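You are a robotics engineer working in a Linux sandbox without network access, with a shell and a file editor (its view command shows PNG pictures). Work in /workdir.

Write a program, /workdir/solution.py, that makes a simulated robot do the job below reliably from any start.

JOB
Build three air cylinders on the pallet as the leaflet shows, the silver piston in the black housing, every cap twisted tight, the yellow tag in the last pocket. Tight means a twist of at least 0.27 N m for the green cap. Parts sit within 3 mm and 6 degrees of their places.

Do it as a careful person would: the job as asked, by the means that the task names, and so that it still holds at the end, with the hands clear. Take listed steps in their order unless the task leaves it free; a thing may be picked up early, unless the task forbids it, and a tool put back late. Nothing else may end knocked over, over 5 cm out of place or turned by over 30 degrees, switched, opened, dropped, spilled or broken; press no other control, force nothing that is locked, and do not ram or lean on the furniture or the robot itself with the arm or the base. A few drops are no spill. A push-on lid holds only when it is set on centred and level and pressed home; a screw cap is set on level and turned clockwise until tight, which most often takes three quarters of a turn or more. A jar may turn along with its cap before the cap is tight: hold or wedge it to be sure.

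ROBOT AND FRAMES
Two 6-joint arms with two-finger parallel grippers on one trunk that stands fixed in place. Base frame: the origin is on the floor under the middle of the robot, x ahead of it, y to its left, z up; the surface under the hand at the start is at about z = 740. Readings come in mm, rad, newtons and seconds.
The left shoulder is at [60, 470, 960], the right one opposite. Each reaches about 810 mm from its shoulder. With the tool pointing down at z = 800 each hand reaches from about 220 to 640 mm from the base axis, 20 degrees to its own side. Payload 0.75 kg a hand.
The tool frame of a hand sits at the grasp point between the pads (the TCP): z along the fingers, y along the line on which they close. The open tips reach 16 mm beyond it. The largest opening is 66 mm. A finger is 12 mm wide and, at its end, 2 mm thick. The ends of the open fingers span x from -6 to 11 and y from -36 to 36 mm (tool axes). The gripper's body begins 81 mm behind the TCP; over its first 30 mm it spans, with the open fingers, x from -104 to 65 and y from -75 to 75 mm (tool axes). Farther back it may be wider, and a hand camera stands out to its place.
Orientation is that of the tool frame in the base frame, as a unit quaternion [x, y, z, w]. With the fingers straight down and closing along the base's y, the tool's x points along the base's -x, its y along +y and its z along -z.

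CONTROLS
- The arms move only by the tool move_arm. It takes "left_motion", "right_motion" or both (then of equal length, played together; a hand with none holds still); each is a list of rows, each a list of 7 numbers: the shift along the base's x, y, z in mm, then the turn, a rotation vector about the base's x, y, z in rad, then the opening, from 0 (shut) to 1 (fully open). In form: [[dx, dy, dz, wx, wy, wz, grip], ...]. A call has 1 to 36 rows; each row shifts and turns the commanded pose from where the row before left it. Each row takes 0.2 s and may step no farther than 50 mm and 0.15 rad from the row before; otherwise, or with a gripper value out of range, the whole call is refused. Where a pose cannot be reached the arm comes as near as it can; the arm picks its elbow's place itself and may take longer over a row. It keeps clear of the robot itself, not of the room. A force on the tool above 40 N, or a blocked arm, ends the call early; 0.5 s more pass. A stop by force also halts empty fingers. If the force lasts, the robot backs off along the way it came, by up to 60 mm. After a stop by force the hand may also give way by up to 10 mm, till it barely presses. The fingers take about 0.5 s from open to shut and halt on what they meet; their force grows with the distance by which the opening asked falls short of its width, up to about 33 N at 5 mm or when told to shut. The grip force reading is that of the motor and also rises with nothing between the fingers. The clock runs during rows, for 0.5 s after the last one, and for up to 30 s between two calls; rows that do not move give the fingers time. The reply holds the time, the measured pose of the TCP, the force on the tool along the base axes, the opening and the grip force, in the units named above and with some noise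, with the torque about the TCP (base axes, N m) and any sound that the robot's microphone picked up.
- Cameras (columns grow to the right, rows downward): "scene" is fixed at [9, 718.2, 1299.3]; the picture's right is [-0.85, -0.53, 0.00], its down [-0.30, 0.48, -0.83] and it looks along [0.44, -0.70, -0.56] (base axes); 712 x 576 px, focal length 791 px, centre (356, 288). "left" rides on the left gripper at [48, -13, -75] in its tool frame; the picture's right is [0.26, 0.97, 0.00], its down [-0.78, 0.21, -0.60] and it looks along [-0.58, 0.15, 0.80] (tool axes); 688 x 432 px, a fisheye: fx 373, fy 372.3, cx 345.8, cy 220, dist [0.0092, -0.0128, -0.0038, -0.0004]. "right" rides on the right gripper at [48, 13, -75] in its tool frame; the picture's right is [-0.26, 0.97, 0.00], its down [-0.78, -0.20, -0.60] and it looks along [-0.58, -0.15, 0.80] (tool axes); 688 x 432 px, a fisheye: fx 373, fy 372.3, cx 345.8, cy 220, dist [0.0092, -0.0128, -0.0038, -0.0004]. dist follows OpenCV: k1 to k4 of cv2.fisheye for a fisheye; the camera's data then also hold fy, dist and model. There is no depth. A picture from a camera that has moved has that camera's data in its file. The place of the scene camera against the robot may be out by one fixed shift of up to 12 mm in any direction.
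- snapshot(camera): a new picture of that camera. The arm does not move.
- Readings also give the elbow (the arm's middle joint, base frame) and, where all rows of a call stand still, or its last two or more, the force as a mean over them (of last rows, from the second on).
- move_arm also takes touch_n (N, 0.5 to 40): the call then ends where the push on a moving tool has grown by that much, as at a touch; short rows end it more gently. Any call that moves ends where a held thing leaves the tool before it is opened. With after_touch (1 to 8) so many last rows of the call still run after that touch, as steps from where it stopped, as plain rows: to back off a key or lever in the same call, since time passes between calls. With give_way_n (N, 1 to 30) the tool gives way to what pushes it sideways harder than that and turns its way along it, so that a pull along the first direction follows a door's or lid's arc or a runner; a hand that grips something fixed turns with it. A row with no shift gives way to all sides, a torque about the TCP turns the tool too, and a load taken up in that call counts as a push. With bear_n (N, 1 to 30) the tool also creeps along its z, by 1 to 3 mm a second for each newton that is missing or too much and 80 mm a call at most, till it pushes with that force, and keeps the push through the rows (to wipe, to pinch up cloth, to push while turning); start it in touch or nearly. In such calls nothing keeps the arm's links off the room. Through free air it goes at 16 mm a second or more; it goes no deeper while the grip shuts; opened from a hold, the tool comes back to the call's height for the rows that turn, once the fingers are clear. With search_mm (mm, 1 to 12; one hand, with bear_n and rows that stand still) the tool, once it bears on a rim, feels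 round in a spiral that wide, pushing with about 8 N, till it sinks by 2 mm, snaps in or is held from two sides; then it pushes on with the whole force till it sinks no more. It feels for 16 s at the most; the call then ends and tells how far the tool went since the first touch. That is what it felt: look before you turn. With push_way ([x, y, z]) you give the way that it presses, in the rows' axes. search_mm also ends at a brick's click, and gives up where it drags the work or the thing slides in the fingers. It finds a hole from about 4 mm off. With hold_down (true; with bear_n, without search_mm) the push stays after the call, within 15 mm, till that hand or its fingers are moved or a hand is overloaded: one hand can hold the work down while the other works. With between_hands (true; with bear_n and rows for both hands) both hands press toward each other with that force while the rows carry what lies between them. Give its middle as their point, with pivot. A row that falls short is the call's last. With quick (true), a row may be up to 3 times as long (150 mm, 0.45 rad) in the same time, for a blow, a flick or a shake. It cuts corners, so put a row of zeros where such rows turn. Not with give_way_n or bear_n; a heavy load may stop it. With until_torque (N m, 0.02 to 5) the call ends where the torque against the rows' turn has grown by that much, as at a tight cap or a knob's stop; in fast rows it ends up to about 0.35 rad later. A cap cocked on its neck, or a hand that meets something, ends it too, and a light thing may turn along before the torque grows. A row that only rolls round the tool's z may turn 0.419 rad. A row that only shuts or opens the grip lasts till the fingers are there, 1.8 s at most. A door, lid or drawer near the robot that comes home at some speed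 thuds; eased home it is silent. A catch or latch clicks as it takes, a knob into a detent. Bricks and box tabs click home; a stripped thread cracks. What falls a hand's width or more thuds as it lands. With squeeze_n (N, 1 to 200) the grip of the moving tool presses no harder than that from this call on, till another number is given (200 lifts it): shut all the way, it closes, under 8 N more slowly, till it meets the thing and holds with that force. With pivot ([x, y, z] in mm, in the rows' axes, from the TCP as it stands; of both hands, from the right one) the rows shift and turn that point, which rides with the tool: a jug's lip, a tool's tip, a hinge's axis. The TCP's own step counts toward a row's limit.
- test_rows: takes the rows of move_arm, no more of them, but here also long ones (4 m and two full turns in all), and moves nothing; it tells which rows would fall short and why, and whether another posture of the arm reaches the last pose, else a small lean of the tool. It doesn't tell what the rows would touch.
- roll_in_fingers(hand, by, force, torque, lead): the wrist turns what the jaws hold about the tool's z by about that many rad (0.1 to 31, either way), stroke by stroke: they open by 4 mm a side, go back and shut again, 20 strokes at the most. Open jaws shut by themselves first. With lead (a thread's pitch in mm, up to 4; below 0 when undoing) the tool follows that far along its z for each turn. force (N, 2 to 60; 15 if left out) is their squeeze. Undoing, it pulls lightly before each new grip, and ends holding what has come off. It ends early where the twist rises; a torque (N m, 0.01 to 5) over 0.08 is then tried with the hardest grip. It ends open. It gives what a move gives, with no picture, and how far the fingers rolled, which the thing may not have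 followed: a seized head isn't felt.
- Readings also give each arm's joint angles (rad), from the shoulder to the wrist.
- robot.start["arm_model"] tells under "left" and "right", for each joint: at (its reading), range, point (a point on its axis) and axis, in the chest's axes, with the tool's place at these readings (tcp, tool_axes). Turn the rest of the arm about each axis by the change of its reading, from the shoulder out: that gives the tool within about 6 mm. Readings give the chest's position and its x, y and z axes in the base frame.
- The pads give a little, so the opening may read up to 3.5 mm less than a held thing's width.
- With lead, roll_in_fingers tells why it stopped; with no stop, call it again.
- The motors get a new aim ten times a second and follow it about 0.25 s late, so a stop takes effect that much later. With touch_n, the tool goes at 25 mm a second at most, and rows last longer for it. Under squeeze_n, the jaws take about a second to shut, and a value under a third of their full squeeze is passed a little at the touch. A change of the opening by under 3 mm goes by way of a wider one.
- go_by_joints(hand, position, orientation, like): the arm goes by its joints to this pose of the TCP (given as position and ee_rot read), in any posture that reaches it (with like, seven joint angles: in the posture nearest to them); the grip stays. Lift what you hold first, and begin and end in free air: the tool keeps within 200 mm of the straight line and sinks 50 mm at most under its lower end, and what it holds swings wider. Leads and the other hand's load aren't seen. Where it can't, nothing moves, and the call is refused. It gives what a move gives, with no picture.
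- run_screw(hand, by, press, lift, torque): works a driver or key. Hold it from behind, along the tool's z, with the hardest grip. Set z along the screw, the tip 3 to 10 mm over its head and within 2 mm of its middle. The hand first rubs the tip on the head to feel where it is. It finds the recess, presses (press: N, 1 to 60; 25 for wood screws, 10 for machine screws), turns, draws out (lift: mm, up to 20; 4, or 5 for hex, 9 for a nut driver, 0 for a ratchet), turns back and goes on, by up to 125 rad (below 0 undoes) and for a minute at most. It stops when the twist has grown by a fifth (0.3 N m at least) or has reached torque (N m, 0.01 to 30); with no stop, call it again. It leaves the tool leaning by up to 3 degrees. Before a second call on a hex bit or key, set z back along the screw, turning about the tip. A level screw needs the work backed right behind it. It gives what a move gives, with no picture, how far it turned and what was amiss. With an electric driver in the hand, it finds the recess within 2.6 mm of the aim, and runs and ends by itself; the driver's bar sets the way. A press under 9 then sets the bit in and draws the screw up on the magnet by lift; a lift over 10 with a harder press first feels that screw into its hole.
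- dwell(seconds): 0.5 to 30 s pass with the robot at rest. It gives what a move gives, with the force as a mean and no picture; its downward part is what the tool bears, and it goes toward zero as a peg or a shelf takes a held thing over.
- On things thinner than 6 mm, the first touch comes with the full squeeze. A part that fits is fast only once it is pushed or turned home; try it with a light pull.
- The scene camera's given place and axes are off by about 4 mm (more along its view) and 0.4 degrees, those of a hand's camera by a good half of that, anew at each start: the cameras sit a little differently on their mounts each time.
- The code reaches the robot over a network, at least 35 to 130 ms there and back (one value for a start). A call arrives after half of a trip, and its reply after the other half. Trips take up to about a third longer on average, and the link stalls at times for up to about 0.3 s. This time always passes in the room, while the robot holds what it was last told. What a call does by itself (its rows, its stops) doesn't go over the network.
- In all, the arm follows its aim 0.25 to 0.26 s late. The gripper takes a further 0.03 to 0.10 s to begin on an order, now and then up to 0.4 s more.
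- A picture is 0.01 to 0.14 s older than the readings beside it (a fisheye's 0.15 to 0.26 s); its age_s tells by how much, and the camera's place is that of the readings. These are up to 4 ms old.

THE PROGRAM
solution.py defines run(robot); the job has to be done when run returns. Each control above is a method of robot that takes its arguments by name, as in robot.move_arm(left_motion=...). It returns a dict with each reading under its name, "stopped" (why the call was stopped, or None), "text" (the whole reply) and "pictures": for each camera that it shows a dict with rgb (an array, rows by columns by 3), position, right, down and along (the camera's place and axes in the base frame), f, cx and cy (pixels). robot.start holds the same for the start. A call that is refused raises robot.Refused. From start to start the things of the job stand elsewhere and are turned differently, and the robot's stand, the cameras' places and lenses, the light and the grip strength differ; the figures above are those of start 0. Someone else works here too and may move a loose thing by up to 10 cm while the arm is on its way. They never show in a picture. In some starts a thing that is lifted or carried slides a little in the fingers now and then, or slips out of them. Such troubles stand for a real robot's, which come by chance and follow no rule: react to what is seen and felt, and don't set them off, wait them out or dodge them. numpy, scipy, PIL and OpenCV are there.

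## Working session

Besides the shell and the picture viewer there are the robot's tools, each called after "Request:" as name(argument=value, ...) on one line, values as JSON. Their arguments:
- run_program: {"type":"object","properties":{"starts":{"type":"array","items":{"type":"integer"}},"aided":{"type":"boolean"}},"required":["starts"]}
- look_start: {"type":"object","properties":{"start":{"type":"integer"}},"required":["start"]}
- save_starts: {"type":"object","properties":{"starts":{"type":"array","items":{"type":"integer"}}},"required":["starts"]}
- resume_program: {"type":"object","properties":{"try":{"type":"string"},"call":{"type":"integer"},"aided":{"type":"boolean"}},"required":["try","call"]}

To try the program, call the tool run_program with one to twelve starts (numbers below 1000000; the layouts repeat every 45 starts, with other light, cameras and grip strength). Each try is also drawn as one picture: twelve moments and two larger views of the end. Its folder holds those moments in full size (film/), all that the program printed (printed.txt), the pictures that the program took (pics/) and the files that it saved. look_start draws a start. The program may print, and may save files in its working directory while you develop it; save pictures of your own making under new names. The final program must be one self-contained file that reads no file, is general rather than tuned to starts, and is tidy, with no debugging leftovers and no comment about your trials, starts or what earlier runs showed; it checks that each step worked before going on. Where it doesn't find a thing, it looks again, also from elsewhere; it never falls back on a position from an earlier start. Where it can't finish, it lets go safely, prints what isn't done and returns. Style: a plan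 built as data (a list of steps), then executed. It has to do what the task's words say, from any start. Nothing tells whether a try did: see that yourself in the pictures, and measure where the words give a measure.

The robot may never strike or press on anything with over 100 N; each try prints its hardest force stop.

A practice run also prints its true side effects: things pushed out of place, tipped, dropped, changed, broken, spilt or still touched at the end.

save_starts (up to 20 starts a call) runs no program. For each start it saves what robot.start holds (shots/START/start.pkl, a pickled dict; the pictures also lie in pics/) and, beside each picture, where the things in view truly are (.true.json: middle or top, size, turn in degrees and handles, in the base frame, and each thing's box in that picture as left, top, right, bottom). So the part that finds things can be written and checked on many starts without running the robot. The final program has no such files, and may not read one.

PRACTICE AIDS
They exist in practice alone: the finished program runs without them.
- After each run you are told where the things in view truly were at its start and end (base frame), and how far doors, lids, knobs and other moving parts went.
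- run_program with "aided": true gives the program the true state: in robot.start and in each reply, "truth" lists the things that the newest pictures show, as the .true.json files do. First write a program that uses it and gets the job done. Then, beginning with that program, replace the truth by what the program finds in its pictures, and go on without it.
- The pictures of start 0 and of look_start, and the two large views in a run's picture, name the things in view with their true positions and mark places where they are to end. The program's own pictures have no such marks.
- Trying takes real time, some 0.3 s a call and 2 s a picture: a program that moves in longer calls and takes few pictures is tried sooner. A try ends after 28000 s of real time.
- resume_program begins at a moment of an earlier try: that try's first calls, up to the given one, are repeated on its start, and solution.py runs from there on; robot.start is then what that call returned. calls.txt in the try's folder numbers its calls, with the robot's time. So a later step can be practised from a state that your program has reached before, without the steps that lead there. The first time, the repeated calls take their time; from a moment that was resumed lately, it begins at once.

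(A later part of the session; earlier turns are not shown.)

```bash
cd /workdir && ls && cat variants.json && cat build.sh && wc -l src/*.py solution.py && ls -d runs/* 2>/dev/null | tail -5; ls | head -100
```

```text
__pycache__
build.sh
dev.py
ds.py
e.py
exp.py
exp10.py
exp14.py
exp16.py
exp17.py
exp24.py
exp25.py
exp26.py
exp28.py
exp34.py
exp37.py
head71.py
kept.pkl
lay.py
lg.sh
lib.py
mont.py
off.py
old
pair.py
pair2.py
pair3.py
pair4.py
pair5.py
pics
replay.py
rp.py
runs
shapefit.py
shots
show.py
solution.py
sp.py
src
src_old1
src_old2
src_old3
src_old4
src_old5
st.py
start0
stiff.py
sub.py
t.py
t10.py
t11.py
t12.py
t13.py
t14.py
t15.py
t16.py
t2.py
t3.py
t4.py
t5.py
t6.py
t7.py
t8.py
t9.py
tickets
top.py
truth.py
tw.py
v
variants.json
["r37",[{"offset":[1.5,2.5,2.5,3.5]},{"offset":[1.5,2.5,2.5,3.5],"rub":2.5,"bare":1},{"offset":[1.5,2.5,2.5,3.5],"rub":4,"bare":1}]]
#!/bin/bash
# usage: build.sh [extra.py] -> development solution.py = src + extra ; build.sh final -> clean solution.py
cd /workdir
(echo "import sys; sys.path.insert(0,'/workdir'); import dev"; cat src/*.py) > lib.py
if [ "$1" = final ]; then cat src/*.py | grep -v '#DBG' > solution.py; else cat lib.py $1 > solution.py; fi
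   124 src/a_geometry.py
   247 src/b_view.py
   272 src/c_arm.py
   179 src/d_pallet.py
   253 src/e_parts.py
    53 src/f_room.py
    81 src/g_survey.py
   321 src/h_bench.py
   216 src/i_planner.py
   236 src/j_handling.py
   159 src/k_twist.py
   124 src/l_job.py
  2266 solution.py
  4531 total
runs/037_start18
runs/037_start19
runs/037_start20
runs/037_start7
runs/037_start9
__pycache__
build.sh
dev.py
ds.py
e.py
exp.py
exp10.py
exp14.py
exp16.py
exp17.py
exp24.py
exp25.py
exp26.py
exp28.py
exp34.py
exp37.py
head71.py
kept.pkl
lay.py
lg.sh
lib.py
mont.py
off.py
old
pair.py
pair2.py
pair3.py
pair4.py
pair5.py
pics
replay.py
rp.py
runs
shapefit.py
shots
show.py
solution.py
sp.py
src
src_old1
src_old2
src_old3
src_old4
src_old5
st.py
start0
stiff.py
sub.py
t.py
t10.py
t11.py
t12.py
t13.py
t14.py
t15.py
t16.py
t2.py
t3.py
t4.py
t5.py
t6.py
t7.py
t8.py
t9.py
tickets
top.py
truth.py
tw.py
v
variants.json
```

```bash
cd /workdir && cat src/a_geometry.py src/b_view.py src/c_arm.py
```

```text
"""Builds three air cylinders and sets the data tag on the pallet, in the leaflet's order.

Lengths are in mm and angles in rad. A pose is a 4 x 4 matrix in the base frame.
"""
import copy
import functools
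import itertools
from dataclasses import dataclass, replace

import cv2
import numpy as np
from scipy import ndimage
from scipy.spatial import ConvexHull
from scipy.spatial.transform import Rotation

# ---------------------------------------------------------------------------- geometry

DEG = np.pi / 180
UP = np.array([0.0, 0.0, 1.0])


def turn(vector):
    return Rotation.from_rotvec(np.array(vector, float)).as_matrix()


def turn_of(matrix):
    return Rotation.from_matrix(matrix).as_rotvec()


def rot_y(angle):
    c, s = np.cos(angle), np.sin(angle)
    return np.array([[c, 0, s], [0, 1, 0], [-s, 0, c]])


def rot_z(angle):
    c, s = np.cos(angle), np.sin(angle)
    return np.array([[c, -s, 0], [s, c, 0], [0, 0, 1]])


def pose(position, axes=np.eye(3)):
    result = np.eye(4)
    result[:3, :3], result[:3, 3] = axes, position
    return result


def inverse(frame):
    return pose(-frame[:3, :3].T @ frame[:3, 3], frame[:3, :3].T)


def carry(frame, points):
    return np.asarray(points, float) @ frame[:3, :3].T + frame[:3, 3]


def nudged(frame, twist):
    """The frame shifted by twist[:3] and turned about its own origin by twist[3:]."""
    return pose(frame[:3, 3] + twist[:3], turn(twist[3:]) @ frame[:3, :3])


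def shifted(frame, shift):
    return pose(frame[:3, 3] + shift, frame[:3, :3])


def spun(frame, centre, angle):
    """The frame turned about the vertical through centre."""
    return pose(centre + rot_z(angle) @ (frame[:3, 3] - centre), rot_z(angle) @ frame[:3, :3])


def twist_between(start, end):
    return np.r_[end[:3, 3] - start[:3, 3], turn_of(end[:3, :3] @ start[:3, :3].T)]


def stretch(start, end, step, swing=0.14):
    """Poses along the straight line from start to end, at most step mm and swing rad apart."""
    twist = twist_between(start, end)
    count = int(max(1, np.ceil(norm(twist[:3]) / step), np.ceil(norm(twist[3:]) / swing)))
    return [nudged(start, twist * k / count) for k in range(1, count + 1)]


def norm(vectors):
    return np.linalg.norm(vectors, axis=-1)


def unit(vectors):
    return vectors / np.maximum(norm(vectors), 1e-9)[..., None]


def wrap(angle, period=2 * np.pi):
    return (angle + period / 2) % period - period / 2


def tilt_of(frame):
    return np.arccos(np.clip(frame[2, 2], -1, 1))


def yaw_of(frame):
    return np.arctan2(frame[1, 0], frame[0, 0])


def tool_axes(heading, lean):
    """Fingers down and closing level, their tips leaning forward along the heading."""
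    return rot_z(heading) @ rot_y(-lean) @ np.diag([-1.0, 1.0, -1.0])


def heading_and_lean(tool):
    heading = np.arctan2(-tool[0, 1], tool[1, 1])
    return heading, np.arctan2(tool[:3, 2] @ rot_z(heading)[:, 0], -tool[2, 2])


class Setback(Exception):
    """A step did not work out and may be tried again."""


def persist(action, tries):
    """Calls the action with the number of the try till it works."""
    for attempt in range(tries):
        try:
            return action(attempt)
        except Setback as reason:
            dev.log(dev.n(), 'RETRY', reason)  #DBG
            if attempt == tries - 1:
                raise
            print(f"{reason}; trying again")


# ---------------------------------------------------------------------------- pictures

class View:
    """A picture with the pose of its camera, and the pixels that the fingers leave free."""

    def __init__(self, picture):
        self.rgb = np.asarray(picture["rgb"])
        axes = np.array([picture["right"], picture["down"], picture["along"]], float).T
        self.camera = pose(picture["position"], Rotation.from_matrix(axes).as_matrix())
        self.focal = np.array([picture["f"], picture.get("fy", picture["f"])])
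        self.centre = np.array([picture["cx"], picture["cy"]])
        self.dist = picture.get("dist")
        self.free = np.ones(self.rgb.shape[:2], bool)
        self.screens = []  # blocks that hide what is behind them
        smooth = cv2.GaussianBlur(self.rgb.astype(np.float32), (0, 0), 0.7)
        self.colour = smooth / np.percentile(smooth.mean(2), 75)

    @property
    def eye(self):
        return self.camera[:3, 3]

    def slopes(self):
        """The change of colour from column to column and from row to row, against the brightness there."""
        return [np.float32(np.gradient(self.colour, axis=axis) / (norm(self.colour) + 0.2)[..., None]) for axis in (1, 0)]

    def bend(self, angle):
        return 1 + angle ** 2 * np.polyval(self.dist[::-1], angle ** 2)

    def project(self, points):
        local = (np.asarray(points, float) - self.eye) @ self.camera[:3, :3]
        if self.dist is None:
            return local[..., :2] / local[..., 2:] * self.focal + self.centre
        radius = norm(local[..., :2]) + 1e-9
        angle = np.minimum(np.arctan2(radius, local[..., 2]), 1.3)
        return local[..., :2] * (angle * self.bend(angle) / radius)[..., None] * self.focal + self.centre

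    def rays(self, pixels):
        flat = (np.asarray(pixels, float) - self.centre) / self.focal
        depth = np.ones(flat.shape[:-1])
        if self.dist is not None:
            angle = radius = norm(flat) + 1e-9
            for _ in range(6):
                angle = radius / self.bend(angle)
            depth = radius / np.tan(angle)
        return unit(np.concatenate([flat, depth[..., None]], -1)) @ self.camera[:3, :3].T

    def on_level(self, pixels, height):
        rays = self.rays(pixels)
        return self.eye + rays * ((height - self.eye[2]) / np.minimum(rays[..., 2], -1e-3))[..., None]

    def shows(self, pixels, border=4):
        rows, columns = self.free.shape
        u, v = np.clip(pixels[..., 0], 0, columns - 1), np.clip(pixels[..., 1], 0, rows - 1)
        inside = (u >= border) & (u < columns - border) & (v >= border) & (v < rows - border)
        return inside & self.free[v.astype(int), u.astype(int)]

    def sees(self, points):
        seen, rays = self.shows(self.project(points)), points - self.eye
        for block in self.screens:
            level = self.eye + rays * ((block.top - self.eye[2]) / np.minimum(rays[:, 2:], -1e-3))
            seen &= (points[:, 2] > block.top - 2) | (block.aside(level) > 0)
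        return seen

    def hide(self, corners, margin=0):
        """Marks the pixels behind the convex body with these corners as hidden."""
        share = np.linspace(0, 1, 7)[:, None, None, None]
        points = (corners[:, None] * share + corners[None] * (1 - share)).reshape(-1, 3)
        hull = cv2.convexHull(np.round(self.project(points)).astype(np.int32))
        hidden = np.zeros(self.free.shape, np.uint8)
        cv2.fillConvexPoly(hidden, hull, 1)
        cv2.polylines(hidden, [hull], True, 1, 2 * margin + 1)
        self.free = self.free & (hidden == 0)

    def drift(self, point, shifts):
        """By how many pixels things near the point move with each of the shifts."""
        return (self.project(point + shifts) - self.project(point))[:, None]

    def pixels_per_mm(self, point):
        return self.focal[0] / norm(point - self.eye)


def sample(image, pixels):
    """The image's values at these pixels, interpolated."""
    flat = pixels.reshape(-1, 2).astype(np.float32)
    grid = np.pad(flat, ((0, -len(flat) % 1000), (0, 0))).reshape(-1, 1000, 2)
    values = cv2.remap(image, grid, None, cv2.INTER_LINEAR, borderMode=cv2.BORDER_REPLICATE)
    return values.reshape(-1, *image.shape[2:])[:len(flat)].reshape(pixels.shape[:-1] + image.shape[2:])


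# An outline is an array of edge points. Each has its place, its direction along the edge, a direction
# across the edge and the change of colour that way, which is zero where it may be any.

GRAIN, TINT_GRAIN = 0.035, 0.01  # the change of light, and of tint, from pixel to pixel on a plain surface
ANY, LIGHT = np.zeros(3), unit(np.ones(3))
RED, GREEN = unit(np.array([1, -0.5, -0.5])), unit(np.array([-0.5, 1, -0.5]))
YELLOW, BRONZE = unit(np.array([0.5, 0.5, -1])), unit(np.array([1, 0, -1.0]))


def circle(radius, height, change, centre=(0, 0), count=48):
    """A level circle, with this change of colour from its inside to its outside."""
    angle = np.linspace(0, 2 * np.pi, count, endpoint=False)
    outward = np.stack([np.cos(angle), np.sin(angle), 0 * angle], 1)
    return np.stack([radius * outward + [*centre, height], np.cross(UP, outward), outward,
                     np.tile(change, (count, 1))], 1)


def line(start, end, across, change, count):
    start, end = np.array(start, float), np.array(end, float)
    places = start + np.linspace(0.1, 0.9, count)[:, None] * (end - start)
    return np.stack([places, *(np.tile(row, (count, 1)) for row in (unit(end - start), across, change))], 1)


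def drum(eye, radius, low, high, change, count=48):
    """The silhouette of an upright cylinder as it is seen from the eye."""
    pieces = []
    for height, way in ((low, -1), (high, 1)):
        rim = circle(radius, height, change, count=count)
        wall_shows = rim[:, 2] @ eye > radius
        rim[:, 2, 2] = way
        pieces.append(rim[wall_shows != (way * (eye[2] - height) > 0)])
    if norm(eye[:2]) > 1.5 * radius:
        for side in (1, -1):
            outward = rot_z(np.arctan2(eye[1], eye[0]) + side * np.arccos(radius / norm(eye[:2])))[:, 0]
            pieces.append(line(radius * outward + low * UP, radius * outward + high * UP, outward, change,
                               int(1 + (high - low) * count / radius / 12)))
    return np.concatenate(pieces)


def crosses(eye, outline, radius, low, high):
    """Which of the outline's lines of sight run through this upright cylinder, before or behind their point."""
    rays = outline[:, 0] - eye
    ends = np.sort((np.array([low, high]) - eye[2]) / (rays[:, 2:] + 1e-9), 1)
    nearest = np.clip(-(rays[:, :2] @ eye[:2]) / (norm(rays[:, :2]) ** 2 + 1e-9), ends[:, 0], ends[:, 1])
    return norm(eye[:2] + nearest[:, None] * rays[:, :2]) < radius


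def projected_outline(view, outline, frame):
    """Places, pixels, pixel normals and changes of colour of the outline's points that the view shows."""
    places = carry(frame, outline[:, 0])
    pixels = view.project(places)
    along = view.project(places + 0.1 * outline[:, 1] @ frame[:3, :3].T) - pixels
    across = view.project(places + 0.1 * outline[:, 2] @ frame[:3, :3].T) - pixels
    normals = unit(along[:, ::-1] * [1, -1])
    normals *= np.sign(np.sum(normals * across, 1))[:, None]
    shown = view.sees(places)
    return places[shown], pixels[shown], normals[shown], outline[shown, 3]


def edge_strength(slope, changes):
    return np.where(changes.any(-1), np.sum(slope * changes, -1), norm(slope))


def nearest_edges(view, pixels, normals, changes, reach):
    """Offset along each normal, and contrast, of the best edge within reach pixels."""
    steps = np.arange(-np.ceil(reach) - 1, np.ceil(reach) + 1.1, 0.5)
    lanes = pixels[:, None] + normals[:, None] * steps[:, None]
    aside = normals[:, None, ::-1] * [1, -1]
    profile = sum(sample(view.colour, lanes + k * aside) for k in (-1, 0, 1)) / 3
    slope = edge_strength(profile[:, 2:] - profile[:, :-2], changes[:, None])
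    before, at, after, steps = slope[:, :-2], slope[:, 1:-1], slope[:, 2:], steps[2:-2]
    peaks = np.where((at >= before) & (at >= after), at, 0) / (norm(profile[:, 2:-2]) + 0.2)
    peaks *= view.shows(lanes[:, 2:-2], 1)
    best = np.argmax(np.sqrt(np.maximum(peaks, 0)) * (1 - 0.4 * (steps / reach) ** 2), 1)
    before, at, after, contrast = (a[np.arange(len(best)), best] for a in (before, at, after, peaks))
    return steps[best] + 0.25 * (before - after) / np.minimum(before - 2 * at + after, -1e-6), contrast


@dataclass
class Fit:
    frame: np.ndarray
    covariance: np.ndarray
    matched: int = 0
    shown: int = 0

    @property
    def share(self):
        return self.matched / max(self.shown, 1)


def spread(*deviations):
    return np.diag(np.square(deviations, dtype=float))


def fit_outline(views, outline_at, expected, covariance, reaches, start=None, faint=0.015, noise=0.8):
    """The pose near the expected one at which the outline lies on the edges of the views.

    outline_at gives the outline as it is seen from a point of the thing's own frame.
    """
    fit = Fit(expected if start is None else start, covariance)
    prior = np.linalg.inv(covariance)
    for reach in reaches:
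        slopes, misses, shown = [np.zeros((0, 6))], [np.zeros(0)], 0
        for view in views:
            outline = outline_at(carry(inverse(fit.frame), view.eye))
            places, pixels, normals, changes = projected_outline(view, outline, fit.frame)
            if len(places):
                offset, strength = nearest_edges(view, pixels, normals, changes, reach)
                slope = np.stack([np.sum((view.project(places + 0.01 * axis) - pixels) * normals, 1)
                                  for axis in np.eye(3)], 1) / 0.01
                slopes.append(np.c_[slope, np.cross(places - fit.frame[:3, 3], slope)][strength > faint])
                misses.append(offset[strength > faint])
                shown += len(places)
        slopes, misses = np.concatenate(slopes), np.concatenate(misses)
        step, so_far = np.zeros(6), twist_between(expected, fit.frame)
        for width in np.array([3, 2, 1.4, 1, 1]) * max(0.5, reach / 6):
            weights = 1 / (1 + ((misses - slopes @ step) / width) ** 2) ** 2 / (noise * max(1, reach / 3)) ** 2
            information = (slopes.T * weights) @ slopes + prior
            step = np.linalg.solve(information, (slopes.T * weights) @ misses - prior @ so_far)
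        matched = int(np.sum(abs(misses - slopes @ step) < 0.8))
        fit = Fit(nudged(fit.frame, step), np.linalg.inv(information), matched, shown)
    return fit


def outline_scores(view, outline_at, frame, shifts):
    """For each shift of the frame, how well the view's edges run along the outline (1 at best, 0 by chance).

    Edges that all run one way count for little. Also gives the share of the outline that the view shows.
    """
    outline = outline_at(carry(inverse(frame), view.eye))
    _, pixels, normals, changes = projected_outline(view, outline, frame)
    if not len(pixels):
        return np.zeros(len(shifts)), 0.0
    pixels = np.float32(pixels) + np.float32(view.drift(frame[:3, 3], shifts))
    known, (u, v) = changes.any(1), np.float32(normals.T)
    changes = np.float32(np.where(known[:, None], changes, LIGHT))
    by_u, by_v = (np.einsum("spc,pc->sp", sample(image, pixels), changes) for image in view.slopes)
    across, along = by_u * u + by_v * v, by_u * v - by_v * u
    grain = np.float32(np.maximum(GRAIN * abs(changes @ LIGHT), TINT_GRAIN))
    scores = np.where(known, across * abs(across), across ** 2 - along ** 2) / (across ** 2 + along ** 2 + grain ** 2)
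    uu, vv, uv = (scores @ weights / len(u) for weights in (u * u, v * v, u * v))
< truncated 31 characters >um(uu * vv - uv ** 2, 0)) * (uu + vv > 0), len(u) / len(outline)


@dataclass(frozen=True)
class Colour:
    """Ranges of the logs of red and of blue over green, and of the brightness against the table's."""
    red: tuple = (-9, 9)
    blue: tuple = (-9, 9)
    light: tuple = (0, 9)

    def covers(self, colours):
        tints = np.log((colours + 0.02) / (colours[..., 1:2] + 0.02))
        values = np.stack([tints[..., 0], tints[..., 2], colours.mean(-1)], -1)
        low, high = np.transpose([self.red, self.blue, self.light])
        return np.all((values > low) & (values < high), -1)

# ---------------------------------------------------------------------------- the arms

UPPER_ARM, FOREARM, HAND, ELBOW_OFFSET = 305.85, 300.0, 199.8, 0.196
JOINT_LOW = np.array([-3.0, -1.75, 0.42, -2.9, 0.2, -2.95])
JOINT_HIGH = np.array([3.0, 1.21, 3.0, 2.9, 2.15, 2.95])
EASY_LOW, EASY_HIGH = np.array([-2.0, -1.2, 1.0, -2.0, 0.7, -2.2]), np.array([2.0, 1.0, 2.8, 2.0, 1.9, 2.2])
EASY_SCALE = np.array([0.4, 0.2, 0.15, 0.4, 0.15, 0.4])
SHOULDER, ELBOW, WRIST = 1, 2, [3, 4]
# How far each joint trails its command and sags under it, in all postures and for each mm of reach.
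PLAY, PLAY_PER_MM = np.array([1.0, 1.7, 6.3, 3.7, 4.5, 2.0]) / 1000, np.array([0, 2.5e-5, 0, 0, 0, 0])
SAG, SAG_PER_MM = np.array([0, 0, 0.010, 0, 0, 0]), np.array([0, 4e-5, 0, 0, 0, 0])
# A dying shake that frees the elbow's and the wrist's joints and leaves them near their command.
SHAKE = np.outer([-30, 20, -14, 9, -5, 0], [0, 0, -0.75, 0.65, 1, 0]) / 1000
MAX_OPENING = 66.0
TIP = np.array([3.6, 0.0, 16.5])

# One finger, from its pad outward: the corners of its body and the lines of its silhouette.
FINGER_BODY = np.array([[8.6, 0, 16.6], [8.6, 2.3, 16.6], [-1.4, -0.3, 16.6], [-1.4, 2.3, 16.6],
                        [17, 0, -25], [16, 18, -20], [-16, 0, -25], [-16, 18, -20]])
FINGER_ROOT = np.array([[15, 0, -24], [16, 18, -22], [-16, 0, -22], [-16, 18, -22], [22, 3, -38], [23, 30, -36],
                        [-24, 0, -58], [-24, 30, -58], [25, 0, -58], [25, 30, -58]])
FINGER_LINES = [([5.22, -0.24, 16.55], [-1.18, -0.26, 16.55], [0, -1, 1], LIGHT, 8),
                ([-1.18, -0.26, 16.55], [-15.9, 3.78, -24.45], [-0.3, -1, 0], LIGHT, 20),
                ([8.44, 2.22, 16.55], [15.83, 17.14, -19.45], [1, 0.5, 1], LIGHT, 20)]


def on_both_fingers(points, opening):
    return [(np.asarray(points) + [0, opening / 2, 0]) * [1, side, 1] for side in (1, -1)]


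def finger_outline(opening):
    outline = np.concatenate([line(*edge) for edge in FINGER_LINES])
    outline[:, 0, 1] += opening / 2
    mirrored = outline.copy()
    mirrored[:, :3, 1] *= -1
    return np.concatenate([outline, mirrored])


class Arm:
    """One arm: its kinematics, its readings and moves that allow for the friction in its joints."""

    def __init__(self, robot, name):
        self.robot, self.name = robot, name
        self.side = 1 if name == "left" else -1
        self.shoulder = np.add(robot.start["chest position"], robot.start["arm_model"][name]["point"][1])
        self.errors = np.zeros(12)
        self.take_reading(robot.start)
        self.mount = inverse(self.read) @ View(robot.start["pictures"][name]).camera
        self.command = self.aim(self.backward(self.read))
        self.grip = min(1.0, self.opening / MAX_OPENING)

    def take_reading(self, reply):
        self.read = pose(reply[self.name + "_position"], Rotation.from_quat(reply[self.name + "_ee_rot"]).as_matrix())
        self.joints = np.delete(reply[self.name + "_joint angles"], 2)
        self.opening = reply[self.name + "_grip_width"]
        self.force = np.array(reply[self.name + "_force"])
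        self.moment = np.array(reply[self.name + "_moment"])

    def forward(self, joints):
        base = rot_z(-self.side * joints[0])
        forearm = base @ rot_y(joints[1] + joints[2])
        wrist = self.shoulder + UPPER_ARM * base @ rot_y(joints[1] + ELBOW_OFFSET)[:, 2] + FOREARM * forearm[:, 2]
        axes = forearm @ rot_z(-self.side * joints[3]) @ rot_y(joints[4]) @ rot_z(-self.side * joints[5])
        return pose(wrist + HAND * axes[:, 2], axes)

    def backward(self, tool):
        """The joints, elbow up, that bring the tool nearest to this pose."""
        wrist = tool[:3, 3] - HAND * tool[:3, 2] - self.shoulder
        bend = np.arccos(np.clip((wrist @ wrist - UPPER_ARM ** 2 - FOREARM ** 2) / (2 * UPPER_ARM * FOREARM), -1, 1))
        swing = np.arctan2(wrist[1], wrist[0])
        raised = np.arctan2(norm(wrist[:2]), wrist[2]) - np.arctan2(FOREARM * np.sin(bend),
                                                                    UPPER_ARM + FOREARM * np.cos(bend))
        rest = (rot_z(swing) @ rot_y(raised + bend)).T @ tool[:3, :3]
        return np.array([-self.side * swing, raised - ELBOW_OFFSET, bend + ELBOW_OFFSET,
                         -self.side * np.arctan2(rest[1, 2], rest[0, 2]), np.arccos(np.clip(rest[2, 2], -1, 1)),
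                         -self.side * np.arctan2(rest[2, 1], -rest[2, 0])])

    def correction(self, joints, errors=None):
        """What turns a read pose into the true one, given the errors of the joints and of the shoulder's seat."""
        errors = self.errors if errors is None else errors
        seat = nudged(pose(self.shoulder), errors[6:]) @ pose(-self.shoulder)
        return seat @ self.forward(joints + errors[:6]) @ inverse(self.forward(joints))

    @property
    def tool(self):
        return self.correction(self.joints) @ self.read

    def as_read(self, tool):
        read = tool
        for _ in range(3):
            read = inverse(self.correction(self.backward(read))) @ tool
        return read

    def strain(self, tool):
        """A cost that grows as the pose stretches the arm out or brings its joints near their ends."""
        joints = self.backward(tool) - self.errors[:6]
        if np.any(joints < JOINT_LOW) or np.any(joints > JOINT_HIGH):
            return np.inf
        return np.sum((np.maximum(np.maximum(EASY_LOW - joints, joints - EASY_HIGH), 0) / EASY_SCALE) ** 2)

    def bearing(self, point):
        return np.arctan2(point[1] - self.shoulder[1], point[0] - self.shoulder[0])

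    def aim(self, joints, way=0.0):
        """The command that brings the arm to these joints, each coming this way (-1 to 1)."""
        reach = norm((self.forward(joints)[:3, 3] - self.shoulder)[:2])
        return self.forward(joints + (PLAY + PLAY_PER_MM * reach) * way - SAG - SAG_PER_MM * reach)

    def send(self, commands, rest=0):
        """Moves the commanded pose through these poses. Returns why it stopped, if it did."""
        rows = []
        for command in commands:
            for passed in stretch(self.command, command, 48.0):
                rows.append([*map(float, twist_between(self.command, passed)), self.grip])
                self.command = passed
        rows += [[0.0] * 6 + [self.grip]] * rest
        for first in range(0, len(rows), 36):
            reply = self.robot.move_arm(**{self.name + "_motion": rows[first:first + 36]})
            for arm in (self, self.other):
                arm.take_reading(reply)
                if reply["stopped"]:
                    arm.command = arm.aim(arm.backward(arm.read))
            if reply["stopped"]:
                return reply["stopped"]
        return None

    def course(self, path):
        """Commands that lead the joints along the path, first taking up their play wherever they turn round."""
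        commands, joints, way = [], self.backward(self.read), None
        for wanted in path:
            before, way = way, np.clip((wanted - joints) / (0.004 if way is None else 0.002), -1, 1)
            if before is None or abs(way - before)[SHOULDER] > 1:
                commands.append(self.aim(joints, way))
            commands.append(self.aim(wanted, way))
            joints = wanted
        return commands

    def drive(self, commands, joints, rest=0, trust=0.6):
        """Sends commands that should end at these joints, and learns from where they really end."""
        stopped = self.send(commands, rest)
        if stopped:
            raise Setback(f"the {self.name} arm was stopped: {stopped}")
        self.command = nudged(self.command, trust * twist_between(self.forward(joints), self.read))

    def joints_along(self, tools, step):
        corners = [self.read] + [self.as_read(tool) for tool in tools]
        return [self.backward(passed) for start, end in zip(corners, corners[1:])
                for passed in stretch(start, end, step)]

    def move(self, *tools, step=40.0, rest=0, trust=0.6):
        """Goes along straight lines by these true poses, and eases into the last."""
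        path = self.joints_along(tools, step)
        before = path[-2] if len(path) > 1 else self.backward(self.read)
        if abs(path[-1] - before).max() > 0.03:
            path.insert(-1, 0.3 * before + 0.7 * path[-1])
        self.drive(self.course(path), path[-1], rest, trust)

    def swing(self, start, end):
        """Joints along the way on which all of them turn evenly, a row apart."""
        frames = [self.forward(joints) for joints in np.linspace(start, end, 9)]
        steps = np.array([twist_between(*pair) for pair in zip(frames, frames[1:])])
        count = 8 * max(norm(steps[:, :3]).max() / 44, norm(steps[:, 3:]).max() / 0.135)
        return list(np.linspace(start, end, int(count) + 2)[1:])

    def follow(self, path, rest=0):
        """Goes along these joints, and eases into the last."""
        before = path[-2] if len(path) > 1 else self.backward(self.read)
        if abs(path[-1] - before).max() > 0.03:
            path = path[:-1] + [0.3 * before + 0.7 * path[-1], path[-1]]
        self.drive(self.course(path), path[-1], rest)

    def place_of(self, joints, point):
        return carry(self.correction(joints) @ self.forward(joints), point)

    def solve(self, point, target, free):
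        """The joints that bring this point of the tool to the target when only the free ones move."""
        joints = self.backward(self.read)
        for _ in range(3):
            place = self.place_of(joints, point)
            slopes = np.stack([self.place_of(joints + 1e-4 * axis, point) - place for axis in np.eye(6)[free]], 1)
            joints[free] += 1e-4 * np.linalg.lstsq(slopes, target - place, rcond=None)[0]
        return joints

    def hover(self, tool, height):
        """The pose from which the shoulder alone brings the tool down by about this height."""
        joints = self.backward(tool)
        joints[SHOULDER] -= height / norm((tool[:3, 3] - self.shoulder)[:2])
        return self.forward(joints)

    def line_up(self, point, target, tolerance, by=SHOULDER, tries=7):
        """Sets the wrist so that the shoulder alone will bring this point of the tool down on the target.

        By the elbow, the point is brought right to the target.
        """
        for _ in range(tries):
            joints = self.backward(self.read)
            change = (self.solve(point, target, [by, *WRIST]) - joints) * (SHAKE[0] != 0)
            astray = abs(change) * [0, 0, 2 * HAND, HAND, HAND, 0] > tolerance
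            if not astray.any() or (by == ELBOW and norm(self.place_of(joints, point) - target) < tolerance):
                return True
            joints += change * astray
            self.drive([self.aim(joints + shake * astray) for shake in SHAKE], joints, trust=0.5)
        return False

    def sink(self, point, height, step=4.0):
        """The joints along which the shoulder alone brings this point of the tool to that height."""
        start, end = self.backward(self.read), self.backward(self.read)
        place = self.place_of(start, point)
        for _ in range(3):
            end[SHOULDER] += (self.place_of(end, point)[2] - height) / norm((place - self.shoulder)[:2])
        return list(np.linspace(start, end, int(np.ceil(abs(place[2] - height) / step)) + 1)[1:])

    def relax(self):
        """Takes the push off the joints, so that none creeps on later."""
        self.send([self.aim(self.backward(self.read))])

    def want_opening(self, opening):
        self.grip = float(np.clip(opening / MAX_OPENING, 0, 1))

    def set_opening(self, opening):
        self.want_opening(opening)
        self.send([], rest=1)

    def raised(self, tool, height):
        """The pose lifted till the whole hand is above this height, and drawn in if the arm is too short for that."""
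        tool = shifted(tool, UP * max(0, height - carry(tool, hand_points(self.side, 66))[:, 2].min()))
        for _ in range(30):
            if self.backward(tool)[ELBOW] > 0.6:
                break
            tool = shifted(tool, -5 * rot_z(self.bearing(tool[:3, 3] - HAND * tool[:3, 2]))[:, 0])
        return tool

    def route(self, goal, height, bow):
        """Joints on the way up to the height, across in a bow toward the robot, and down to the goal."""
        goal = self.as_read(goal)
        start, end = self.raised(self.read, height), self.raised(goal, height)
        swing = self.swing(self.backward(start), self.backward(end))
        bows = bow * np.sin(np.linspace(0, np.pi, len(swing) + 1)[1:])
        legs = (stretch(self.read, start, 35),
                [self.raised(shifted(self.forward(joints), [-back, 0, 0]), height) for joints, back in zip(swing, bows)],
                stretch(end, goal, 35))
        return [[self.backward(passed) for passed in leg] for leg in legs]

    def look(self):
        """A picture by the hand's camera, with the readings that place it."""
        view = View(self.robot.snapshot(camera=self.name)["pictures"][self.name])
        view.arm, view.joints, view.read, view.opening = self, self.joints, self.read, self.opening
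        self.place(view)
        self.hide_fingers(view)
        return view

    def place(self, view):
        view.camera = self.correction(view.joints) @ view.read @ self.mount

    def hide_fingers(self, view):
        view.free = np.ones_like(view.free)
        for body in on_both_fingers(FINGER_BODY, view.opening) + on_both_fingers(FINGER_ROOT, view.opening):
            view.hide(carry(view.camera @ inverse(self.mount), body), margin=4)

    def find_fingers(self, views):
        """Works out how the camera truly sits on the hand from the open fingers in its pictures."""
        view = copy.copy(views[0])
        view.camera, view.free = self.mount, np.ones_like(view.free)
        view.colour = np.max([other.colour for other in views], axis=0)
        fit = fit_outline([view], lambda eye: finger_outline(view.opening), np.eye(4),
                          spread(3, 3, 3, 0.003, 0.003, 0.003), (30, 20, 12, 7, 4, 3), faint=0.12)
        if fit.share < 0.6:
            raise Setback(f"the {self.name} fingers do not show clearly")
        self.mount = inverse(fit.frame) @ self.mount
        for view in views:
            self.place(view)
            self.hide_fingers(view)
```

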